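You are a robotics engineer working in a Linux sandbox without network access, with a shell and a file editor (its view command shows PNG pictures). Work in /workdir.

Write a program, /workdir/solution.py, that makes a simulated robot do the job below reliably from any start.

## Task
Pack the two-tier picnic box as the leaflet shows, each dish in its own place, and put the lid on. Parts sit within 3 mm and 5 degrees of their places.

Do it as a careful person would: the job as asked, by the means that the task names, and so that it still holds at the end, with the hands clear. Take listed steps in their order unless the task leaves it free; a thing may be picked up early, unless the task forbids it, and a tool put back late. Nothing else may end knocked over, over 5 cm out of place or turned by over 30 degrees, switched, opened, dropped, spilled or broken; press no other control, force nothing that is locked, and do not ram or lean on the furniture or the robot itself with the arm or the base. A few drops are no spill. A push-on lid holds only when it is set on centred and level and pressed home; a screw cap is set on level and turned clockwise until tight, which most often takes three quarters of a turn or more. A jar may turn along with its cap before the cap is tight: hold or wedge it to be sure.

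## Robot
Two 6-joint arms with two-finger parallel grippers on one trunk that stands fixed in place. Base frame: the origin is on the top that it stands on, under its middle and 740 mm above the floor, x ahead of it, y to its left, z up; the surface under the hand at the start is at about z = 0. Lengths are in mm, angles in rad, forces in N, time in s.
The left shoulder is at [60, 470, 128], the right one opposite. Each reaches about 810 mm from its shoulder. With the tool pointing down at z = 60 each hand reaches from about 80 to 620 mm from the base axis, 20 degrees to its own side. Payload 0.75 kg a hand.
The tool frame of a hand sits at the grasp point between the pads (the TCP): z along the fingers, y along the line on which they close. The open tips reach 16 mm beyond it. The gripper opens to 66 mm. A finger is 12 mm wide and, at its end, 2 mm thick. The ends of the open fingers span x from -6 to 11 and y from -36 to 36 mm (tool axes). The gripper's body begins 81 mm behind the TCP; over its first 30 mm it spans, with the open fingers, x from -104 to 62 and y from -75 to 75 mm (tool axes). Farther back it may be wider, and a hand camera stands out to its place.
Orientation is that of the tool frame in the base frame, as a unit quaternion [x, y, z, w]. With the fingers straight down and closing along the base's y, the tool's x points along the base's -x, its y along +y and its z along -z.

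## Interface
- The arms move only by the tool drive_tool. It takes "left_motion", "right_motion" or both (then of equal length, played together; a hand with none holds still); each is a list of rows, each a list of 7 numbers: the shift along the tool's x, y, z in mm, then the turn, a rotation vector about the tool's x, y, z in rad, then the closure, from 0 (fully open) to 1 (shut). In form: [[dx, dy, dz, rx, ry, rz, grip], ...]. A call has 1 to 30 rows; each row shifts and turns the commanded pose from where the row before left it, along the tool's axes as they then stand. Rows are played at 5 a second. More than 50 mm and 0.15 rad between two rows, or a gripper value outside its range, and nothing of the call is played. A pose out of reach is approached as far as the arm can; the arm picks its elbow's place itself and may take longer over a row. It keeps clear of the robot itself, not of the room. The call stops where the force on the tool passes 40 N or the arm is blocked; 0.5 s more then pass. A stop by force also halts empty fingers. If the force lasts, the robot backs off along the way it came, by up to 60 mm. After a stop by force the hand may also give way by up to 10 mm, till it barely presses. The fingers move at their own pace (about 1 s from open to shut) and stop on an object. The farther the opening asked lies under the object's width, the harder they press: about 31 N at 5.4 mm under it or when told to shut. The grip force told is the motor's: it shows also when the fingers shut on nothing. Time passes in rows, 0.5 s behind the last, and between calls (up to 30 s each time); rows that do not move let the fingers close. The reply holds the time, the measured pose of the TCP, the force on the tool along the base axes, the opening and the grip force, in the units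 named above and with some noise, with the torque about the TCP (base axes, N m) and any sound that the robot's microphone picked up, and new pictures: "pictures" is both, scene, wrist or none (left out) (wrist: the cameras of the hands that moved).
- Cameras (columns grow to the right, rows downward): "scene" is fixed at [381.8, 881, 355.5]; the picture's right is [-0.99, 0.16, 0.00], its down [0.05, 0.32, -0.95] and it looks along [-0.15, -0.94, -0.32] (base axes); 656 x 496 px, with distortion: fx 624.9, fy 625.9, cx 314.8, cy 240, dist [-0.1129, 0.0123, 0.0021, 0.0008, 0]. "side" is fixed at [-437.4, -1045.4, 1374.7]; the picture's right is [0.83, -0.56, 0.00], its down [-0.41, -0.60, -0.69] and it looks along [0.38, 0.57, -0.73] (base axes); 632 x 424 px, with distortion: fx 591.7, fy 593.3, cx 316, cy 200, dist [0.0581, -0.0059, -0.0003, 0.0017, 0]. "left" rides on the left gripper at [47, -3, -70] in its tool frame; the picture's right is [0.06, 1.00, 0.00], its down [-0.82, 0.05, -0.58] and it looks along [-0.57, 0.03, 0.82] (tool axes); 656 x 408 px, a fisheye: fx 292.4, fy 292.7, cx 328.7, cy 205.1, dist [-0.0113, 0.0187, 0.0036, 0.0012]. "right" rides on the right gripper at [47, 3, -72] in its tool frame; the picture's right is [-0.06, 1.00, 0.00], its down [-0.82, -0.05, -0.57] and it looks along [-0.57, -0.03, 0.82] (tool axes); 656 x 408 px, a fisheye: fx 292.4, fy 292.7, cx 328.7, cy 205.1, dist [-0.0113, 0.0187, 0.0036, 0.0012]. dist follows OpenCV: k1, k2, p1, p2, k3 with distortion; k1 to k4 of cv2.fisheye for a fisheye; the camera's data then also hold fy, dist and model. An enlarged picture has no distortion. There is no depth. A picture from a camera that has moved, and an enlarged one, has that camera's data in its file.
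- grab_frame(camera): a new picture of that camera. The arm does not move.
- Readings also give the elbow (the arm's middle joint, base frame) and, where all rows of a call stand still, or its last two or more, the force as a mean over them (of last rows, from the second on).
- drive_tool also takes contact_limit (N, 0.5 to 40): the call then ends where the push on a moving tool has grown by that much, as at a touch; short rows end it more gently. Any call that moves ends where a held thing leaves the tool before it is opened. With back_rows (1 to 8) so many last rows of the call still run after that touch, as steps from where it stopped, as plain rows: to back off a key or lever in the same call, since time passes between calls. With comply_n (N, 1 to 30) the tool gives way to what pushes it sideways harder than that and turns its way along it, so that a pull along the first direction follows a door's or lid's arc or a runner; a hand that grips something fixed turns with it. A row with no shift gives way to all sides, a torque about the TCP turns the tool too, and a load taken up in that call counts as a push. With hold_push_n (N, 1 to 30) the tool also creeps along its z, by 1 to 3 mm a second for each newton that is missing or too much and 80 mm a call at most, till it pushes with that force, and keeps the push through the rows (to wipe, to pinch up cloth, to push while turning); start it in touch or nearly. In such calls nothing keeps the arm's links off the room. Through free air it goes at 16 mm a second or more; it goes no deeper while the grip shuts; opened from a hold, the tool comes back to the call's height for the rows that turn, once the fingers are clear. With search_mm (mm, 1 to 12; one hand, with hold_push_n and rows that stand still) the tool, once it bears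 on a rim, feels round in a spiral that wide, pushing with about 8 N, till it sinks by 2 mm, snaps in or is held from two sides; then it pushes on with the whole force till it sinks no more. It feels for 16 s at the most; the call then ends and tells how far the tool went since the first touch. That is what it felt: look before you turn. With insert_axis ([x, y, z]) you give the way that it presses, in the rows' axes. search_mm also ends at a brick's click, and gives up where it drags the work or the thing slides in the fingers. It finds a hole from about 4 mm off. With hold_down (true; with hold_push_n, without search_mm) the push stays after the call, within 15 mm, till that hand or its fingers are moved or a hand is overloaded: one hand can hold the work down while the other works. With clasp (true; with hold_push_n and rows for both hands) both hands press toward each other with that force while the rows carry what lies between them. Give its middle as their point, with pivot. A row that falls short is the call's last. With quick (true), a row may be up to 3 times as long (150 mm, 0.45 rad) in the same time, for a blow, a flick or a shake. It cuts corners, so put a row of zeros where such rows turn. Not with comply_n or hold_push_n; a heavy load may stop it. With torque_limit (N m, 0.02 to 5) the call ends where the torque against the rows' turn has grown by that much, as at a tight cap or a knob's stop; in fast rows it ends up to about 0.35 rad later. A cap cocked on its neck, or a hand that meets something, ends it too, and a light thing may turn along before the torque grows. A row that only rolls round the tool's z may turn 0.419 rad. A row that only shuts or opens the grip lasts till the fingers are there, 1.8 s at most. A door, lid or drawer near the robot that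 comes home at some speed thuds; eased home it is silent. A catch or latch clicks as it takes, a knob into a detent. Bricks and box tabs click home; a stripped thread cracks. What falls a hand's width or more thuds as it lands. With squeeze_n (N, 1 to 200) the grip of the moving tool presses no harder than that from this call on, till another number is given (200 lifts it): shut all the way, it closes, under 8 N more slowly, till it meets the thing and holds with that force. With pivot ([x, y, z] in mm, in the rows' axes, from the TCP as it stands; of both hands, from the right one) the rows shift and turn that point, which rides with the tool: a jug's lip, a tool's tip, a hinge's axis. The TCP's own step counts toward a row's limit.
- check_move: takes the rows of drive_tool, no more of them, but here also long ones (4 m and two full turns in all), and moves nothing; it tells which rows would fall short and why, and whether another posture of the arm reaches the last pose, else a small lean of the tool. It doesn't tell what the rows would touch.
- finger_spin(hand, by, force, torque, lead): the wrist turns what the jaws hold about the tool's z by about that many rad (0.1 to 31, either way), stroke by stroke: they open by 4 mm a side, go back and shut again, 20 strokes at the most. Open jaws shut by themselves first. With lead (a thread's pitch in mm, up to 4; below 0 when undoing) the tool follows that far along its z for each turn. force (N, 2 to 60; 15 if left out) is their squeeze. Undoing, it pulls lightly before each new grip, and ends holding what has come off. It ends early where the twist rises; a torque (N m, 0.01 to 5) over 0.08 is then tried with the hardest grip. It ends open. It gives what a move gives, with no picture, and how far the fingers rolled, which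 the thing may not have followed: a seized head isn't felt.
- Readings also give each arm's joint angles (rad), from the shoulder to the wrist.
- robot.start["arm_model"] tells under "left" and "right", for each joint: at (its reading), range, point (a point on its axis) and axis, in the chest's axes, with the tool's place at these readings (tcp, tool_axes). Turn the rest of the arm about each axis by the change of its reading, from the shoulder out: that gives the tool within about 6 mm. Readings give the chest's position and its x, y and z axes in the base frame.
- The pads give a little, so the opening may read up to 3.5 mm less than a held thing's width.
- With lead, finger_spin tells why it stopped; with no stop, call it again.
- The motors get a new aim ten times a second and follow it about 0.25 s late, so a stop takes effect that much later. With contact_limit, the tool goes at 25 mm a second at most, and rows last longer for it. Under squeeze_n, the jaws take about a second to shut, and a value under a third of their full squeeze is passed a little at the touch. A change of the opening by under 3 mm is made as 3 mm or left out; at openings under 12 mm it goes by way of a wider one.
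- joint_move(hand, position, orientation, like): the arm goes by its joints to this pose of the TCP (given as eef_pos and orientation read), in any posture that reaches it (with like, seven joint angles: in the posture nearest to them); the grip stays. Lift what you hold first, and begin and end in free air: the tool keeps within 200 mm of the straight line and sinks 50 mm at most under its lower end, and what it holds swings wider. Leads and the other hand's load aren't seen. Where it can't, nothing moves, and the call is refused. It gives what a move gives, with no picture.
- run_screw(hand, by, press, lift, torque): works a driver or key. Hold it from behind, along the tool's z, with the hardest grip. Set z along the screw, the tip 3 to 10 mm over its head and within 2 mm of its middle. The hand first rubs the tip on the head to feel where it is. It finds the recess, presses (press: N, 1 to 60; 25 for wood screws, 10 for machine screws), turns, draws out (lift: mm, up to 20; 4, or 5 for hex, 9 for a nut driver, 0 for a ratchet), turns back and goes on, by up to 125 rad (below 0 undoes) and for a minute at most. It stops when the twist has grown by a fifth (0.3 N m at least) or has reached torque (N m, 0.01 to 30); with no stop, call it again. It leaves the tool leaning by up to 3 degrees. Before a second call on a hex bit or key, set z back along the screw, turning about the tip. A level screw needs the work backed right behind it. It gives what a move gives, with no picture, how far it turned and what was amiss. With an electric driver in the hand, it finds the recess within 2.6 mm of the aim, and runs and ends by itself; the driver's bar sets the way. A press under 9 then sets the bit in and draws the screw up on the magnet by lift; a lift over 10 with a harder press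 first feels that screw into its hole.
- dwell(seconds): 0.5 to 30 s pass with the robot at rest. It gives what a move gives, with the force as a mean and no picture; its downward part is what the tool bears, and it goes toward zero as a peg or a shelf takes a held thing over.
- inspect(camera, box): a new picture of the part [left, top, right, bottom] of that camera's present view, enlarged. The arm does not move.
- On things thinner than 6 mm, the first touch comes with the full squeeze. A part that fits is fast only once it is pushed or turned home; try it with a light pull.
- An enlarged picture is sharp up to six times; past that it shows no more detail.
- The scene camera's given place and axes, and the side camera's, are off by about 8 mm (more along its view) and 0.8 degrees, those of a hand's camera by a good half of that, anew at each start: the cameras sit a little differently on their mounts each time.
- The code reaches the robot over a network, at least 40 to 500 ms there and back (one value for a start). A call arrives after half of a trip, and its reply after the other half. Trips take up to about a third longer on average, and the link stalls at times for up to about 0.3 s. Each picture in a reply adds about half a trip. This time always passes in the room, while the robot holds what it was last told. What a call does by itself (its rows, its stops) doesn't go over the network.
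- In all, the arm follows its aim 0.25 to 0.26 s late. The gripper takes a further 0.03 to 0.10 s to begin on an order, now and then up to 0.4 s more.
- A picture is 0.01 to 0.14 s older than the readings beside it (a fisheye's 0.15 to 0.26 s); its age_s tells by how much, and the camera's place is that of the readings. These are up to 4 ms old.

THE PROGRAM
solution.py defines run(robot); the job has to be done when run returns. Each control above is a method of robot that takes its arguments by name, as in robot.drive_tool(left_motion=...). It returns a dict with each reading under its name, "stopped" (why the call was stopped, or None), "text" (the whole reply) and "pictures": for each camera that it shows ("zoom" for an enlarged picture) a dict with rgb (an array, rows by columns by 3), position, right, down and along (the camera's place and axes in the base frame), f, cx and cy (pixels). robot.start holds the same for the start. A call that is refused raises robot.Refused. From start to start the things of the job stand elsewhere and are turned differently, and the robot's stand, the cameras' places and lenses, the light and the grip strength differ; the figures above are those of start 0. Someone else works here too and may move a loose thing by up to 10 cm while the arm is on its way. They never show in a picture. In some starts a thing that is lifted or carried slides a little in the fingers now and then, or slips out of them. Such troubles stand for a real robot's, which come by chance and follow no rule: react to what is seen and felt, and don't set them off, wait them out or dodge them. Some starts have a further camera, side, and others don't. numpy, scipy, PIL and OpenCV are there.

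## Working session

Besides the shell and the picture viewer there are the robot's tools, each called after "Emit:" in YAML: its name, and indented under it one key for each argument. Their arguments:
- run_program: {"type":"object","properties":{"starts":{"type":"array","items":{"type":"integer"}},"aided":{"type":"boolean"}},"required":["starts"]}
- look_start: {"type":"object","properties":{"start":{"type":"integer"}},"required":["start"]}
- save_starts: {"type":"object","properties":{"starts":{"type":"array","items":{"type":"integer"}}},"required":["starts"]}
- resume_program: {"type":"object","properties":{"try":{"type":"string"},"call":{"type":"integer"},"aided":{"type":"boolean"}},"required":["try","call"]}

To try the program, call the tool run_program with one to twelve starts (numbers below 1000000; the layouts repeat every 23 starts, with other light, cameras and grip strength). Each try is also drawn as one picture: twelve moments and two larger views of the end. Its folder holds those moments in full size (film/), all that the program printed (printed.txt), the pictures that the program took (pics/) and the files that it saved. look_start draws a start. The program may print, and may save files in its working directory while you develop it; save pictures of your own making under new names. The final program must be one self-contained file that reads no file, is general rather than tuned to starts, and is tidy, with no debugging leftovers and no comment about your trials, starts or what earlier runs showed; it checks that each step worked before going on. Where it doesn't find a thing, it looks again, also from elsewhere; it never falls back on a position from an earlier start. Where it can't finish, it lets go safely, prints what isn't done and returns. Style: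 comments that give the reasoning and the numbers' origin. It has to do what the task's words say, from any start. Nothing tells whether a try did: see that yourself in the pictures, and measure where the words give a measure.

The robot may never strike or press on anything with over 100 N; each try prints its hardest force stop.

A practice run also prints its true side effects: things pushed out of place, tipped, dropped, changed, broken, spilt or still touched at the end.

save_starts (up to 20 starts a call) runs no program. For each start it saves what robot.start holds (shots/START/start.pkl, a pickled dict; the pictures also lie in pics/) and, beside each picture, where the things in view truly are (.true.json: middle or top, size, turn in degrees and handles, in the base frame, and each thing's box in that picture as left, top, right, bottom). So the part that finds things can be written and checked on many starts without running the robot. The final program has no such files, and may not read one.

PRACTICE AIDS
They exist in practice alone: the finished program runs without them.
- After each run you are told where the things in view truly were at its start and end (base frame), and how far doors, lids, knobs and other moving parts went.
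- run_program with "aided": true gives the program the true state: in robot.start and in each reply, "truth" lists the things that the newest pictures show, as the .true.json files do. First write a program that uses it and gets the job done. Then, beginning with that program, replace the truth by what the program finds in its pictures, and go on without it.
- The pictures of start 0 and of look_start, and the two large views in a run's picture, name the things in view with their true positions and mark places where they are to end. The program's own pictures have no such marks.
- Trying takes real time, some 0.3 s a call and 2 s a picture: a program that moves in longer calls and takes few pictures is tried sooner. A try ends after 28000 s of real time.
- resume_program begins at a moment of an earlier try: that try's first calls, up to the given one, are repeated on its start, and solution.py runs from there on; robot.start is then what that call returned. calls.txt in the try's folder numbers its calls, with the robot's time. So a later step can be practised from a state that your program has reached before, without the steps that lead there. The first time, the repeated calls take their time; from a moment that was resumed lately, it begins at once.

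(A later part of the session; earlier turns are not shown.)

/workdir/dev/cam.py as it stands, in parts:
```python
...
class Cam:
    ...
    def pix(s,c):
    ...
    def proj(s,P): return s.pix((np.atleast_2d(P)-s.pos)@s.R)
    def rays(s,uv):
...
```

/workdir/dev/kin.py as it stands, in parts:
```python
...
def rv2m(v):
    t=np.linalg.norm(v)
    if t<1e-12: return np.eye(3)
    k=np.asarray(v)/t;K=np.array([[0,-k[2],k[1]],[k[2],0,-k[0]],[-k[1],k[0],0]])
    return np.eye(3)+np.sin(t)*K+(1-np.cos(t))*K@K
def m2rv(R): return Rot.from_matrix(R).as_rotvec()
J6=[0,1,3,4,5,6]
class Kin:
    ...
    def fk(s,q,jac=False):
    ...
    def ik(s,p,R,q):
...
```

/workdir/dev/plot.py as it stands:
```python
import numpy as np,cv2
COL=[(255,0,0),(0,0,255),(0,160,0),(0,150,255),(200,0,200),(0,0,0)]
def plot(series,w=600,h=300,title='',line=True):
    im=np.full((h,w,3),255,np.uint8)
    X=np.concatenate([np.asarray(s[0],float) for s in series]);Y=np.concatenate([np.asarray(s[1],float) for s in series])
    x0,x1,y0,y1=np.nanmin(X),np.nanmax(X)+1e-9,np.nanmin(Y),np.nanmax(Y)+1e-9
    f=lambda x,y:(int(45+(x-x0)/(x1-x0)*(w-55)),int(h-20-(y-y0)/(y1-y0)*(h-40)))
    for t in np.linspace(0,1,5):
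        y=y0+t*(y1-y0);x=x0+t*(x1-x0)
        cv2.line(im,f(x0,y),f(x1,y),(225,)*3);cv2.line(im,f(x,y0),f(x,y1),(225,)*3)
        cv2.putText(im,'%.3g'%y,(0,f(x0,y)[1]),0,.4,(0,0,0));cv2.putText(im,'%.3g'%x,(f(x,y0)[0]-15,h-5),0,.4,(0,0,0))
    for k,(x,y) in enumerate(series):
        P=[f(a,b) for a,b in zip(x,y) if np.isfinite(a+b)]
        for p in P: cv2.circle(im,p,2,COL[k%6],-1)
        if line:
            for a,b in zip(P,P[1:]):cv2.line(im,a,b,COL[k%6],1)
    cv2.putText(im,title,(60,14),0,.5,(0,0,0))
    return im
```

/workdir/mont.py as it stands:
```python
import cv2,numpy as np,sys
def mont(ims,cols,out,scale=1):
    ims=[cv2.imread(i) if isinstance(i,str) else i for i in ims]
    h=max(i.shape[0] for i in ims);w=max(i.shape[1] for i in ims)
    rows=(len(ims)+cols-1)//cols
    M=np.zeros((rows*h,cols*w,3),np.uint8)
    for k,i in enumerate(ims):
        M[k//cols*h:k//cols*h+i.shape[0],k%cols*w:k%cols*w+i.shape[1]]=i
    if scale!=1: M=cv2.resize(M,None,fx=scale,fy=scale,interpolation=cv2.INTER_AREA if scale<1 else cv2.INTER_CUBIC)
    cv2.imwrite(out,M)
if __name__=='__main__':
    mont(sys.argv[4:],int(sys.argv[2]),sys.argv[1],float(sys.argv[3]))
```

View /workdir/v/a.png

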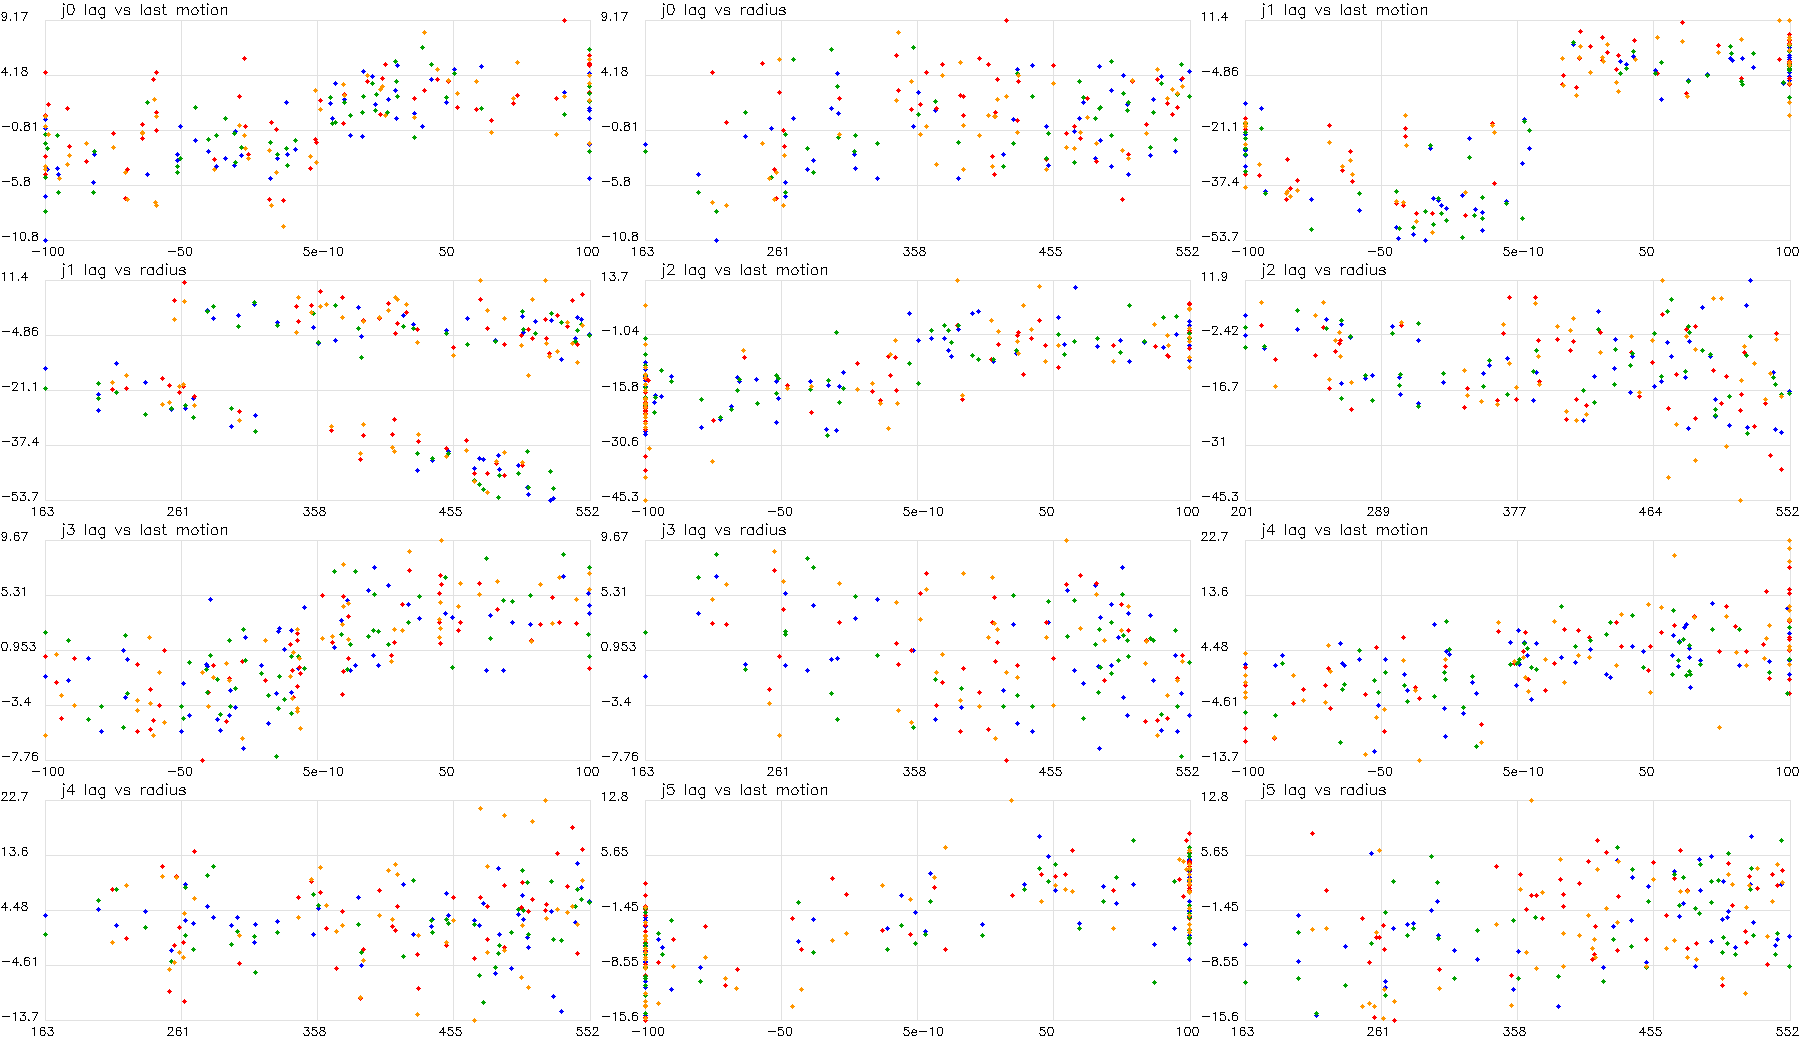

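```bash
cd /workdir; cat > dev/fit0.py <<'E'
import sys;sys.path.insert(0,'dev')
from kin import *
from cam import *
from plot import *
from mont import mont
import pickle
from scipy.ndimage import map_coordinates
def redness(rgb):
    a=cv2.GaussianBlur(rgb.astype(np.float32),(0,0),.7)
    return a[...,0]-(a[...,1]+a[...,2])/2
def rect(L,W,z,step=4,gap=3):
    P=[];N=[]
    for s in(-1,1):
        for t in np.arange(-L/2+gap,L/2-gap+.01,step):P.append([t,s*W/2,z]);N.append([0,-s,0])
        for t in np.arange(-W/2+gap,W/2-gap+.01,step):P.append([s*L/2,t,z]);N.append([-s,0,0])
    return np.array(P,float),np.array(N,float)
def fmask(cam,uv):
    x=np.abs(uv[:,0]-330);y=uv[:,1]
    return ((x>85)&(y>150+(x-100)*.3))|(x>315)|(y<2)|(y>405)|(np.hypot(x,y-204)>320)
def fit(cam,F,P,N,R,t,widths=(25,16,10,6,4,3,3)):
    # R,t: object in camera
    for w in widths:
        C=P@R.T+t;uv=cam.pix(C)
        T=np.cross(N,[0,0,1]);d=cam.pix((P+T*.1)@R.T+t)-uv;d/=np.linalg.norm(d,axis=1)[:,None]
        n=np.stack([-d[:,1],d[:,0]],1);n*=np.sign(((cam.pix((P+N*.1)@R.T+t)-uv)*n).sum(1))[:,None]
        s=np.arange(-w-1,w+1.01,.5)
        X=uv[:,None]+s[None,:,None]*n[:,None]
        pr=map_coordinates(F,[X[...,1],X[...,0]],order=1,mode='nearest')
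        g=pr[:,4:]-pr[:,:-4];s=s[2:-2]
        k=np.clip(g.argmax(1),1,len(s)-2);i=np.arange(len(P));a,b,c=g[i,k-1],g[i,k],g[i,k+1]
        off=s[k]+.5*np.clip(.5*(a-c)/np.minimum(a-2*b+c,-1e-6),-1,1)
        E=uv+off[:,None]*n
        ok=(b>20)&~fmask(cam,E)&~fmask(cam,uv)
        if ok.sum()<20:return None
        for it in range(4):
            C=P@R.T+t;u0=cam.pix(C);r=((E-u0)*n).sum(1)
            G=np.stack([((cam.pix(C+np.eye(3)[a]*.01)-u0)*n).sum(1)/.01 for a in range(3)],1)
            J=np.hstack([G,np.cross(C-t,G)])
            wt=ok/(1+(r/(w/5))**2)**2
            H=J.T@(J*wt[:,None])
            dx=np.linalg.solve(H+np.diag([1e-3]*3+[10]*3),J.T@(wt*r))
            t=t+dx[:3];R=rv2m(dx[3:])@R
    inl=ok&(abs(r)<1)
    return R,t,inl.sum(),np.sqrt(np.mean(r[inl]**2)),E,inl,np.sqrt(np.diag(np.linalg.inv(H+1e-9*np.eye(6))))
def tier_init(cam,F):
    xs,ys=np.meshgrid(np.arange(200,480,2.),np.arange(-170,170,2.),indexing='ij')
    uv=cam.proj(np.stack([xs,ys,xs*0+52],-1).reshape(-1,3))
    v=map_coordinates(F,[uv[:,1],uv[:,0]],order=1,mode='nearest');bad=fmask(cam,uv)
    m=np.where(bad,0,np.where(v>25,1,-1)).reshape(xs.shape).astype(np.float32)
    best=None
    for yaw in range(-102,-77,3):
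        a,b=np.meshgrid(np.arange(-110,111,2.),np.arange(-120,121,2.),indexing='ij')
        c,s=np.cos(np.radians(yaw)),np.sin(np.radians(yaw));u=a*c+b*s;w=-a*s+b*c
        d=np.maximum(abs(u)-93,abs(w)-73);k=np.where(d<0,1,np.where(d<12,-2,0)).astype(np.float32)
        sc=cv2.filter2D(m,-1,k,borderType=cv2.BORDER_CONSTANT);i=np.unravel_index(sc.argmax(),sc.shape)
        if best is None or sc[i]>best[0]:best=(sc[i],xs[i],ys[i],yaw)
    return best[1:]
if __name__=='__main__':
  P,N=rect(186,146,52);out={}
  for run in ['010_start3','010_start8']:
    L=pickle.load(open(f'runs/{run}/log.pkl','rb'));ims=[]
    for l in L:
        if l[0]!='tier':continue
        h='left' if 'left_motion' in l[1] else 'right';r=l[2]
        cam=Cam(r['pictures'][h]);F=redness(cam.rgb)
        x,y,yaw=tier_init(cam,F)
        R=cam.R.T@rv2m([0,0,np.radians(yaw)]);t=cam.R.T@([x,y,0]-cam.pos)
        f=fit(cam,F,P,N,R,t)
        if f is None: continue
        R,t,n,rms,E,inl,sd=f
        Rw=cam.R@R;tw=cam.R@t+cam.pos
        print(run[-1],h[0],n,'%.2f'%rms,tw.round(1),np.degrees(m2rv(Rw@rv2m([0,0,np.pi/2]))).round(1),np.round(r[h+'_joint angles'],2)[J6],np.round(r[h+'_eef_pos']))
        out.setdefault((run,h),[]).append((r[h+'_joint angles'],r[h+'_eef_pos'],r[h+'_orientation'],cam.R,cam.pos,R,t,n,rms,L[0][2]['arm_model'][h],l[3][h]))
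        im=cam.rgb[...,::-1].copy()
        for e,k in zip(cam.pix(P@R.T+t),inl):cv2.circle(im,tuple(int(round(v)) for v in e),1,(0,255,0) if k else(255,0,0),-1)
        ims.append(im)
    mont(ims[::5],4,f'v/{run}.png',.7)
  pickle.dump(out,open('dev/tierfits.pkl','wb'))
E
python3 dev/fit0.py | awk 'NR%2==0'
```

```text
3 r 106 0.20 [333.5  13.8   9.7] [ 4.4  2.5 -1.3] [1.01 0.68 0.87 0.16 1.6  1.36] [315.  -1. 131.]
3 r 85 0.19 [333.2  20.8  14.7] [ 4.9  1.8 -1.8] [0.99 0.36 1.28 0.14 1.49 0.2 ] [291. -68. 168.]
3 r 119 0.16 [323.1  23.4   6. ] [4.4 2.8 0.2] [ 1.13  0.62  0.82 -0.21  1.83 -0.65] [309. -40. 183.]
3 r 100 0.16 [325.7  18.9   6.8] [ 4.6  2.8 -0.6] [ 1.08  0.68  0.93 -0.22  1.54 -0.82] [352. -22. 117.]
3 r 99 0.15 [330.7  24.1  12.4] [ 5.1  1.9 -1. ] [ 0.98  0.55  0.95  0.06  1.8  -0.3 ] [316. -68. 176.]
3 r 107 0.18 [327.9  23.6  14.5] [ 5.   2.3 -1. ] [ 0.98  0.46  1.12 -0.    1.51 -0.85] [339. -58. 168.]
3 r 99 0.19 [332.9  19.   13.2] [ 4.9  2.  -1.8] [ 1.01  0.46  1.25  0.07  1.37 -0.04] [313. -44. 132.]
3 r 95 0.16 [329.   20.2  13.1] [ 4.6  2.4 -1.5] [ 1.06  0.32  1.38 -0.08  1.38 -0.06] [301. -76. 156.]
3 r 164 0.18 [337.8  28.2  30. ] [ 5.2  0.7 -1.2] [ 0.65  0.24  1.26  0.24  1.58 -1.23] [ 380. -165.  236.]
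3 r 105 0.18 [324.7  21.7  10.2] [ 4.8  2.7 -0.9] [ 1.06  0.5   1.1  -0.11  1.55 -0.86] [320. -49. 156.]
3 r 58 0.16 [338.2  37.4  -2.2] [-1.3 -1.3 -7. ] [ 1.13  0.51  1.19 -0.09  1.37 -0.04] [294. -16. 122.]
3 r 101 0.23 [334.8  15.2  10.2] [ 4.8  2.2 -1.5] [1.   0.63 1.02 0.13 1.54 0.78] [314. -21. 113.]
3 r 90 0.16 [332.2  17.3   6.5] [ 4.8  2.1 -0.8] [ 1.06  0.78  0.78 -0.02  1.68  0.15] [325.  -7. 103.]
3 l 73 0.22 [340.6  17.    7.7] [ 1.   1.8 -1.7] [ 0.91  0.62  1.04  0.15  1.41 -0.82] [365.  29. 115.]
3 l 121 0.18 [335.9  18.1   4.1] [ 1.4  1.8 -1.3] [ 0.96  0.36  1.35  0.01  1.29 -0.5 ] [336.  67. 149.]
3 l 104 0.15 [337.   15.4   8.5] [ 0.6  2.3 -1.9] [ 0.8   0.5   1.14  0.19  1.53 -1.1 ] [376.  95. 145.]
3 l 126 0.21 [334.8  17.7   4.6] [ 1.2  2.2 -1.6] [ 0.87  0.29  1.43  0.12  1.29 -0.77] [343. 100. 158.]
3 l 125 0.18 [330.1  15.3   6. ] [ 1.2  2.  -1.6] [ 1.05  0.44  1.01 -0.04  1.74  0.24] [301.  65. 210.]
3 l 116 0.18 [333.8  11.3   5.9] [ 1.7  1.5 -1.5] [ 1.18  0.56  0.94 -0.06  1.56  1.19] [272. -10. 172.]
3 l 126 0.20 [333.9  11.7   7.5] [ 1.4  1.7 -1.6] [ 1.12  0.64  0.83 -0.01  1.65  0.88] [294.  -6. 164.]
3 l 76 0.14 [341.2  16.4   8.4] [ 1.5  1.9 -1.4] [ 1.06  0.69  0.87 -0.08  1.6  -0.85] [335.  14. 125.]
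3 l 72 0.14 [340.1  16.5   9.2] [ 1.4  2.  -1.6] [ 0.99  0.74  0.77 -0.01  1.66 -0.77] [359.  21. 129.]
3 l 139 0.20 [337.5  18.8   7.5] [ 1.4  1.9 -1.4] [ 0.97  0.54  0.93 -0.06  1.62 -0.96] [361.  55. 185.]
3 l 119 0.17 [338.6  17.6   6.3] [ 1.3  1.8 -1.6] [ 0.89  0.44  1.25  0.07  1.32 -1.06] [369.  70. 137.]
3 l 135 0.22 [332.2  18.3   2.6] [ 1.2  1.9 -1.6] [ 0.82  0.14  1.51  0.12  1.27 -0.82] [345. 129. 200.]
3 l 142 0.25 [335.   17.4   7.7] [ 0.8  2.1 -1.9] [ 0.75  0.41  1.12  0.18  1.58 -1.16] [386. 116. 196.]
3 l 108 0.17 [339.6  18.    7.7] [ 1.8  1.9 -1.4] [ 1.08  0.62  0.83 -0.15  1.7  -0.85] [328.  26. 175.]
8 r 112 0.19 [333.5 -11.9  -2.2] [-0.4  2.6 -3.7] [1.01 0.67 0.88 0.16 1.6  1.36] [314.  -3. 132.]
8 r 106 0.19 [343.3 -10.6  -3.7] [ 0.1  2.  -4.1] [0.99 0.36 1.28 0.14 1.49 0.21] [292. -69. 168.]
8 r 132 0.16 [346.3  -1.5  -2.7] [ 0.7  1.  -3.5] [ 1.13  0.61  0.83 -0.22  1.82 -0.65] [310. -41. 185.]
8 r 96 0.14 [345.6   1.8  -3.2] [ 0.9  1.4 -3.8] [ 1.08  0.66  0.95 -0.22  1.52 -0.82] [351. -23. 119.]
8 r 133 0.19 [346.8  -5.7  -2.2] [ 0.1  1.2 -3.6] [ 0.98  0.56  0.94  0.06  1.8  -0.29] [318. -67. 176.]
8 r 126 0.16 [345.5   1.4  -1.4] [ 0.8  1.7 -3.9] [ 0.98  0.47  1.11 -0.    1.52 -0.85] [338. -58. 169.]
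8 r 107 0.16 [345.3  -7.4  -3.1] [ 0.2  1.8 -4.2] [ 1.    0.46  1.25  0.07  1.38 -0.04] [314. -44. 130.]
8 r 112 0.20 [347.4  -7.7  -2.5] [ 0.5  1.5 -4.2] [ 1.06  0.32  1.39 -0.09  1.38 -0.06] [300. -77. 154.]
8 r 129 0.27 [346.8  -6.5  -3.1] [ 0.5  1.8 -4.3] [ 1.09  0.29  1.46 -0.06  1.25 -0.34] [287. -65. 146.]
8 r 85 0.13 [ 3.433e+02  1.000e-01 -1.900e+00] [ 0.8  2.  -4.3] [ 1.04  0.55  1.17  0.03  1.24 -0.89] [329.  -1. 112.]
8 r 111 0.22 [ 3.483e+02 -3.000e-01 -1.400e+00] [ 0.5  1.5 -3.9] [ 0.92  0.52  1.11  0.05  1.57 -0.68] [349. -76. 145.]
8 r 106 0.18 [344.5  -8.3  -3.5] [ 0.3  1.6 -4.3] [ 1.13  0.52  1.19 -0.1   1.38 -0.03] [294. -16. 122.]
8 r 105 0.16 [339.9 -11.2  -2.5] [-0.   1.9 -3.8] [1.01 0.63 1.02 0.13 1.54 0.79] [314. -20. 114.]
8 r 92 0.15 [344.6  -7.9  -2.6] [ 0.1  1.1 -3.8] [ 1.06  0.78  0.78 -0.02  1.68  0.16] [324.  -7. 103.]
8 l 82 0.16 [342.8  -8.4   7.5] [-2.6  1.5  5.3] [ 0.91  0.62  1.03  0.15  1.42 -0.83] [365.  28. 115.]
8 l 122 0.19 [343.4  -6.8   8.4] [-3.2  1.8  5.4] [ 0.96  0.36  1.34  0.02  1.29 -0.5 ] [336.  66. 149.]
8 l 99 0.20 [349.6 -10.8   9.3] [-2.6  1.2  5.2] [ 0.79  0.5   1.14  0.19  1.52 -1.09] [377.  94. 145.]
8 l 120 0.25 [347.8  -8.   10.5] [-3.   1.7  5.4] [ 0.87  0.28  1.44  0.12  1.28 -0.78] [344.  99. 158.]
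8 l 121 0.22 [338.9  -4.2   6.1] [-2.7  1.   4.6] [ 1.05  0.44  1.02 -0.04  1.72  0.24] [301.  65. 209.]
8 l 120 0.21 [326.5  -0.8   1.3] [-2.   2.6  4.9] [ 1.18  0.57  0.92 -0.07  1.57  1.19] [274. -13. 173.]
8 l 126 0.18 [330.2  -1.3   3.5] [-2.4  2.2  4.7] [ 1.12  0.64  0.82 -0.    1.66  0.88] [294.  -6. 164.]
8 l 93 0.18 [340.6  -8.2   5. ] [-3.   1.3  4.7] [ 1.06  0.69  0.87 -0.08  1.61 -0.86] [335.  15. 126.]
8 l 88 0.12 [342.   -9.    5.8] [-2.9  1.   4.8] [ 0.99  0.74  0.78 -0.01  1.66 -0.77] [360.  21. 126.]
8 l 126 0.21 [343.4 -13.1   8.1] [-3.5  1.3  4.6] [ 0.96  0.53  0.94 -0.06  1.63 -0.96] [361.  57. 187.]
8 l 105 0.21 [345.9 -11.    9.8] [-3.2  1.6  5.3] [ 0.89  0.44  1.25  0.06  1.32 -1.05] [369.  70. 139.]
8 l 149 0.22 [348.1 -10.4  13.4] [-3.2  1.7  5.3] [ 0.83  0.14  1.51  0.11  1.27 -0.82] [344. 130. 200.]
8 l 124 0.23 [350.2 -13.6  11.7] [-2.7  1.4  4.9] [ 0.75  0.41  1.11  0.18  1.59 -1.15] [386. 116. 196.]
8 l 126 0.15 [340.4 -10.5   5.2] [-3.4  1.2  4.4] [ 1.09  0.61  0.86 -0.15  1.68 -0.84] [328.  27. 174.]
```

View /workdir/v/010_start8.png

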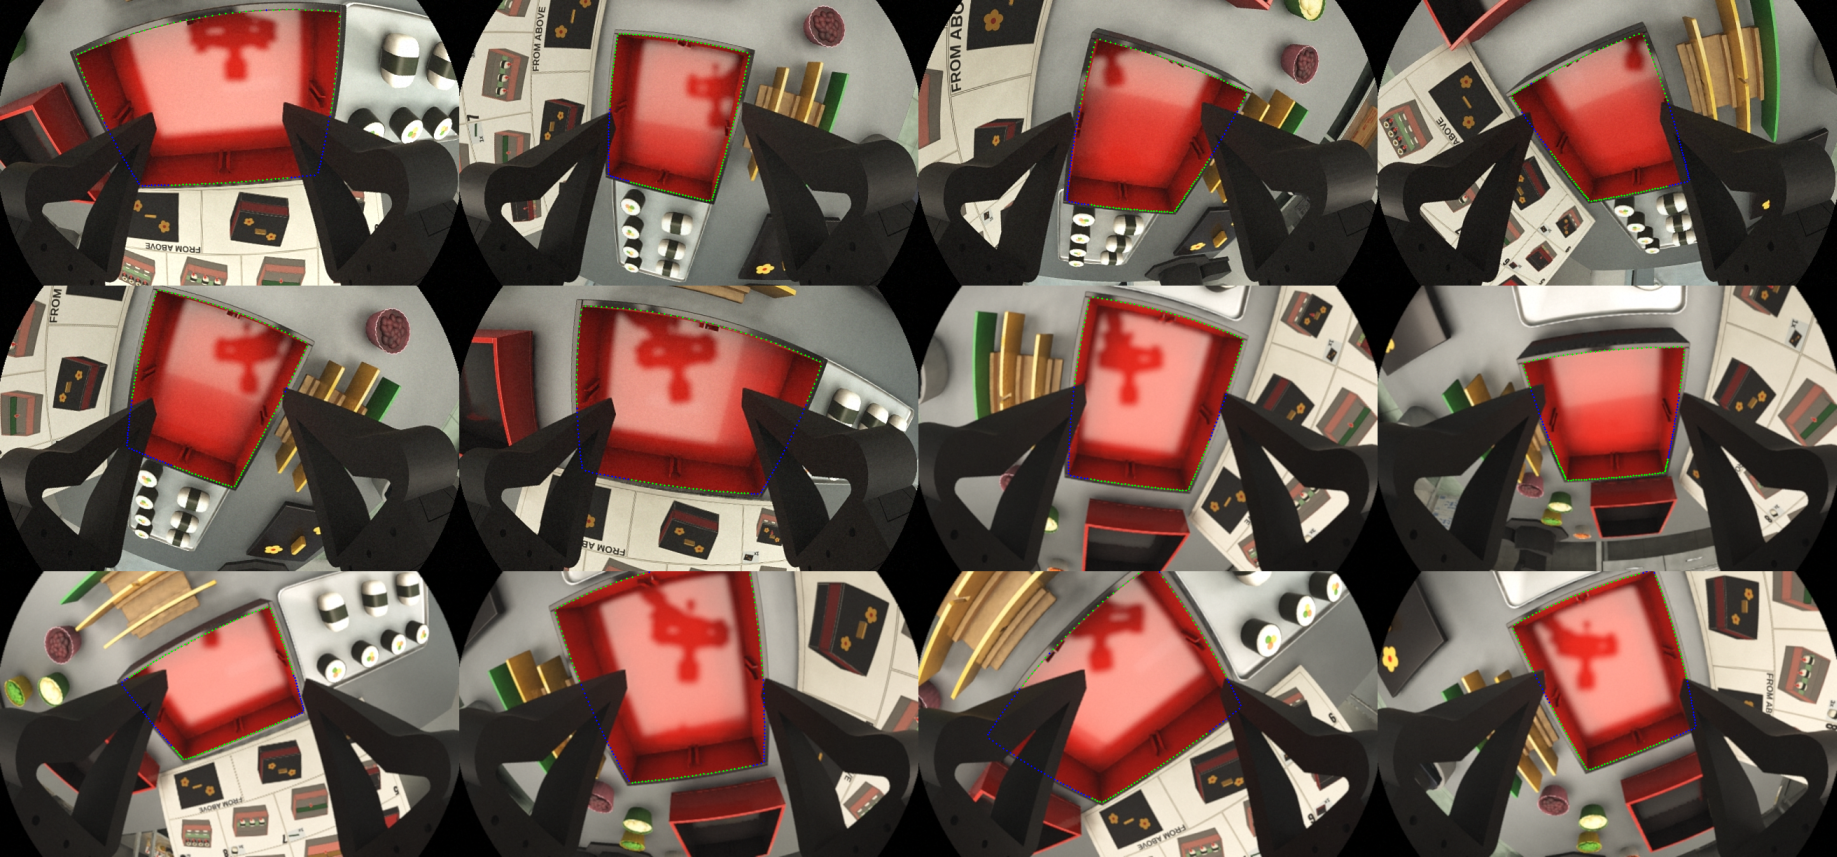

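```bash
cd /workdir; cat > dev/errfit.py <<'E'
import sys;sys.path.insert(0,'dev')
from kin import *
import pickle
from scipy.optimize import least_squares
np.set_printoptions(suppress=True,linewidth=200,precision=2)
D=pickle.load(open('dev/tierfits.pkl','rb'))
def prep(rows):
    out=[];K=Kin(rows[0][9]);prev=None
    for ja,p,qt,cR,cp,R,t,n,rms,_,cmd in rows:
        Rt=Rot.from_quat(qt).as_matrix();p=np.array(p)
        q=K.ik(p,Rt,np.array(ja)[J6]);c=K.ik(cmd[0],cmd[1].as_matrix(),q)
        _,_,J=K.fk(q,True)
        if n<70 or rms>.3: continue
        # gravity proxy: unit load at the gripper (100 behind tcp) 
        com=p-Rt[:,2]*130
        g=np.array([(J[:3,j]+np.cross(J[3:,j],com-p))@[0,0,-1] for j in range(6)])/1000
        out.append(dict(q=q,p=p,Rt=Rt,mR=Rt.T@cR,mp=Rt.T@(cp-p),R=R,t=t,g=g,lag=c-q))
    return K,out
def res(x,K,obs,mode):
    r=[]
    for o in obs:
        dq=x[:6]*1e-3
        if 'g' in mode: dq=dq+x[15:21]*o['g']*1e-3
        if 'b' in mode: dq=dq+x[21:27]*1e-3*np.tanh((o['lag']*1e3-[0,-22,-10,0,2,-3])/[2,15,6,2,3,4])
        if 's' in mode: dq=dq+x[27:33]*1e-3*(o['q']-obs[0]['q'])
        p,R=K.fk(o['q']+dq)
        cp=p+R@(o['mp']+x[6:9]);cR=R@rv2m(x[9:12]*1e-3)@o['mR']
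        Rw=cR@o['R'];tw=cR@(o['t']+o['R'][:,2]*52)+cp
        r.append([*(tw-[x[12],x[13],52]),*(m2rv(Rw@rv2m([0,0,-x[14]*1e-3]))*1e3/5)])
    return np.array(r)
for key,rows in D.items():
    K,obs=prep(rows)
    for mode in ['','g','gb','gbs']:
        x0=np.zeros(33);x0[12]=340;x0[14]=-1570
        sd=np.r_[[40]*6,[4]*3,[8]*3,[1e3]*3,[100]*6,[10]*6,[20]*6]
        f=least_squares(lambda x:np.r_[res(x,K,obs,mode).ravel()/.5,(x-x0)/sd],x0,loss='soft_l1')
        r=res(f.x,K,obs,mode);x=f.x
        print(key,mode,len(obs),'rms',np.sqrt((r**2).mean(0))*[1,1,1,5,5,5])
        print('     dq',x[:6].round(0),'mount',x[6:12].round(1),'tier',x[12:15].round(1),'g',x[15:21].round(0),'b',x[21:27].round(1),'s',x[27:].round(0))
E
python3 dev/errfit.py
```

```text
('010_start3', 'right')  24 rms [0.23 0.43 0.27 1.73 2.61 1.32]
     dq [ -2.   1.   7. -77.  40.   1.] mount [ 3.   0.2  5.6 -1.1  4.5  0.1] tier [  343.2   -10.8 -1593.5] g [0. 0. 0. 0. 0. 0.] b [0. 0. 0. 0. 0. 0.] s [0. 0. 0. 0. 0. 0.]
('010_start3', 'right') g 24 rms [0.23 0.42 0.26 1.7  2.62 1.31]
     dq [ -3.   5.   8. -77.  40.   1.] mount [ 3.   0.2  5.2 -1.1  4.4  0.1] tier [  343.6   -10.8 -1593.8] g [  0.  -5.  -4. -23. -27.  -0.] b [0. 0. 0. 0. 0. 0.] s [0. 0. 0. 0. 0. 0.]
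('010_start3', 'right') gb 24 rms [0.24 0.43 0.24 1.66 2.54 1.29]
     dq [ -4.   2.   6. -77.  40.   1.] mount [ 3.1  0.2  5.2 -1.3  4.3  0.1] tier [  344.    -11.1 -1595.1] g [  0.  -1.   3. -18. -28.  -0.] b [-0.2 -0.4 -0.1 -0.2  0.1 -0. ] s [0. 0. 0. 0. 0. 0.]
('010_start3', 'right') gbs 24 rms [0.24 0.25 0.23 1.64 2.63 1.34]
     dq [ -2.   4.   6. -77.  34.  -0.] mount [ 3.4  0.3  2.7 -0.8  4.4 -0. ] tier [  343.1    -9.5 -1591.6] g [  0.   1.   8.  -2. -56.  -0.] b [-0.1 -0.3  0.  -0.2  0.2 -0.5] s [-11.  -6.  -5.  -0.  -1.  -1.]
('010_start3', 'left')  28 rms [0.3  0.27 0.32 1.76 2.53 1.3 ]
     dq [  2.   5.  -8. -15. -34.  28.] mount [-6.6  0.   8.7 -3.  -0.3 -1. ] tier [  350.2     1.  -1570.9] g [0. 0. 0. 0. 0. 0.] b [0. 0. 0. 0. 0. 0.] s [0. 0. 0. 0. 0. 0.]
('010_start3', 'left') g 28 rms [0.29 0.27 0.3  1.8  2.33 1.3 ]
     dq [  3.  -0. -12. -15. -33.  28.] mount [-6.5 -0.1  9.2 -3.1 -0.7 -1. ] tier [  349.4     1.3 -1571.5] g [ -0.   5.  20.  77. -56.  -0.] b [0. 0. 0. 0. 0. 0.] s [0. 0. 0. 0. 0. 0.]
('010_start3', 'left') gb 28 rms [0.28 0.26 0.31 1.79 2.29 1.3 ]
     dq [  3.   0. -12. -15. -33.  28.] mount [-6.5 -0.   9.1 -3.2 -0.8 -1. ] tier [  349.3     1.2 -1572. ] g [  0.   4.  21.  89. -53.   0.] b [-0.1 -0.1 -0.3  0.2 -0.1 -0.1] s [0. 0. 0. 0. 0. 0.]
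('010_start3', 'left') gbs 28 rms [0.28 0.25 0.27 1.83 2.23 1.25]
     dq [  3.  -5. -11. -14. -37.  29.] mount [-6.3 -0.   8.1 -3.1 -0.8 -1. ] tier [  348.8     1.3 -1572.4] g [  0.  16.  25.  13. -41.  -0.] b [-0.   0.1 -0.1  0.2 -0.1 -0.2] s [-4. -6. -4. -7. -1.  0.]
('010_start8', 'right')  28 rms [0.18 0.2  0.41 2.22 2.17 1.09]
     dq [ -0.   1.  -5. -34.  -6. -51.] mount [ 0.5  5.9 -0.8 -8.1 -0.7 -1.9] tier [  348.3    -5.  -1585.5] g [0. 0. 0. 0. 0. 0.] b [0. 0. 0. 0. 0. 0.] s [0. 0. 0. 0. 0. 0.]
('010_start8', 'right') g 28 rms [0.18 0.21 0.41 2.17 2.14 1.07]
     dq [ -0.  -1.  -1. -34.  -7. -51.] mount [ 0.5  5.9 -0.8 -8.1 -0.7 -2. ] tier [  348.2    -5.3 -1585.6] g [  0.   2.  -9.  15. -26.  -0.] b [0. 0. 0. 0. 0. 0.] s [0. 0. 0. 0. 0. 0.]
('010_start8', 'right') gb 28 rms [0.17 0.21 0.39 2.11 2.1  1.08]
     dq [  0.  -1.   3. -34.  -8. -51.] mount [ 0.5  5.9 -0.8 -8.1 -0.7 -1.9] tier [  348.     -5.4 -1585.6] g [ -0.   0. -18.  16. -38.   0.] b [-0.1 -0.1 -0.5 -0.1 -0.2 -0.1] s [0. 0. 0. 0. 0. 0.]
('010_start8', 'right') gbs 28 rms [0.16 0.19 0.37 2.09 2.08 1.1 ]
     dq [ -0.   3.   0. -34.  -9. -52.] mount [ 0.6  5.9 -1.1 -8.  -0.6 -1.9] tier [  347.8    -5.6 -1585.3] g [  0. -11.   4.   6. -29.   0.] b [-0.  -0.  -0.4 -0.1 -0.1 -0. ] s [-2. -0. -4. -3. -1. -0.]
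('010_start8', 'left')  28 rms [0.25 0.42 0.46 2.62 3.73 1.56]
     dq [ -6.   5.  -2. -49.  21. -69.] mount [-2.7 -3.3  2.5  4.2  0.8  2. ] tier [  347.2     7.7 -1549.6] g [0. 0. 0. 0. 0. 0.] b [0. 0. 0. 0. 0. 0.] s [0. 0. 0. 0. 0. 0.]
('010_start8', 'left') g 28 rms [0.28 0.37 0.47 2.31 3.71 1.51]
     dq [ -4.   6.   8. -49.  18. -70.] mount [-2.8 -3.2  1.5  4.8  1.2  2. ] tier [  346.6     7.  -1551.7] g [ -0.  -3. -23. -96. -65.  -0.] b [0. 0. 0. 0. 0. 0.] s [0. 0. 0. 0. 0. 0.]
('010_start8', 'left') gb 28 rms [0.3  0.35 0.49 2.3  3.39 1.48]
     dq [ -2.   9.   5. -50.  18. -69.] mount [-2.7 -3.1  1.6  5.3  1.   2. ] tier [  345.9     6.5 -1553. ] g [  -0.   -8.  -14. -121.  -79.   -0.] b [-0.3  0.4 -0.2 -0.5 -0.2 -0.3] s [0. 0. 0. 0. 0. 0.]
('010_start8', 'left') gbs 28 rms [0.32 0.28 0.5  2.25 3.47 1.32]
     dq [ -2.   7.   4. -51.  14. -70.] mount [-2.5 -3.1 -0.2  5.4  1.2  2. ] tier [  345.7     5.7 -1554. ] g [ -0.   6. -12. -16. -67.  -0.] b [-0.2  0.6 -0.1 -0.4 -0.2 -0. ] s [-7. -7. -3.  7.  0. -1.]
```

```bash
cd /workdir; cat > dev/errfit2.py <<'E'
import sys;sys.path.insert(0,'dev')
from fit0 import *
from scipy.optimize import least_squares
np.set_printoptions(suppress=True,linewidth=200,precision=2)
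P,N=rect(186,146,52)
for run in ['010_start3','010_start8']:
    L=pickle.load(open(f'runs/{run}/log.pkl','rb'));obs=[]
    K={h:Kin(L[0][2]['arm_model'][h]) for h in('left','right')}
    for l in L:
        if l[0]!='tier':continue
        h='left' if 'left_motion' in l[1] else 'right';r=l[2]
        cam=Cam(r['pictures'][h]);F=redness(cam.rgb)
        x,y,yaw=tier_init(cam,F)
        R=cam.R.T@rv2m([0,0,np.radians(yaw)]);t=cam.R.T@([x,y,0]-cam.pos)
        f=fit(cam,F,P,N,R,t)
        if f is None: continue
        R,t,n,rms,E,inl,sd=f
        if n<70 or rms>.3: continue
        Rt=Rot.from_quat(r[h+'_orientation']).as_matrix();p=np.array(r[h+'_eef_pos'])
        q=K[h].ik(p,Rt,np.array(r[h+'_joint angles'])[J6])
        obs.append(dict(h=h,q=q,mR=Rt.T@cam.R,mp=Rt.T@(cam.pos-p),ray=cam.rays(E[inl]),P=P[inl],N=N[inl]))
    for h in K: print(h,np.array([o['mp'] for o in obs if o['h']==h]).mean(0),np.array([o['mp'] for o in obs if o['h']==h]).std(0))
    def res(x):
        r=[]
        for o in obs:
            a=x[:12] if o['h']=='left' else x[12:24]
            p,R=K[o['h']].fk(o['q']+a[:6]*1e-3)
            cp=p+R@(o['mp']+a[6:9]);cR=R@rv2m(a[9:12]*1e-3)@o['mR']
            Ro=rv2m([0,0,x[26]*1e-3]);Pm=o['P']*[x[27]/186,x[28]/146,x[29]/52]
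            C=(Pm@Ro.T+[x[24],x[25],0]-cp)@cR;T=np.cross(o['N'],[0,0,1])@Ro.T@cR
            n=np.cross(C,T);n/=np.linalg.norm(n,axis=1)[:,None]
            r.append((n*o['ray']).sum(1)*292-x[30])
        return np.concatenate(r)
    x0=np.zeros(31);x0[24:30]=[340,0,-1570,186,146,52]
    sd=np.r_[[10,10,10,50,50,50,4,4,4,8,8,8]*2,[1e3]*6,1]
    f=least_squares(lambda x:np.r_[res(x)/1.5,(x-x0)/sd],x0,x_scale='jac');x=f.x
    print(run,res(x).std());print(x[:12]);print(x[12:24]);print(x[24:]);s=np.sqrt(np.diag(np.linalg.inv(f.jac.T@f.jac)));print('sd',s[:12],s[24:])
E
python3 dev/errfit2.py
```

```text
left [ 46.66  -1.69 -72.03] [0.15 0.16 0.15]
right [ 48.16   2.71 -72.49] [0.17 0.22 0.14]
010_start3 0.3627788887135716
[ 27.55   4.29  -7.98 -15.28 -36.24  34.67  -6.1    0.25   7.79   0.2   -1.76  -2.41]
[  6.33   2.18   2.83 -73.39  42.25   3.38   3.65   0.44   5.06  -1.27   2.87   0.31]
[  338.6     -7.15 -1588.07   186.03   145.73    52.34     0.62]
sd [0.61 1.1  1.21 0.42 1.32 7.94 0.2  0.38 0.38 0.87 0.83 7.86] [0.35 0.22 1.02 0.34 0.29 0.55 0.13]
left [ 46.65  -1.7  -72.07] [0.13 0.17 0.13]
right [ 48.1    2.78 -72.5 ] [0.13 0.13 0.16]
010_start8 0.37611545464600726
[ 10.57   6.39   0.42 -45.47  18.11 -66.61  -2.01  -2.85   2.55   7.58  -1.24   2.41]
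[ 22.51   3.29  -5.06 -36.05 -10.29 -51.16   0.79   5.57  -0.83 -10.34  -1.33  -2.37]
[  338.6      2.13 -1563.15   186.32   146.11    50.15     0.26]
sd [0.6  1.09 1.19 0.41 1.32 7.92 0.21 0.4  0.36 0.86 0.87 7.86] [0.33 0.21 0.9  0.31 0.27 0.54 0.12]
```

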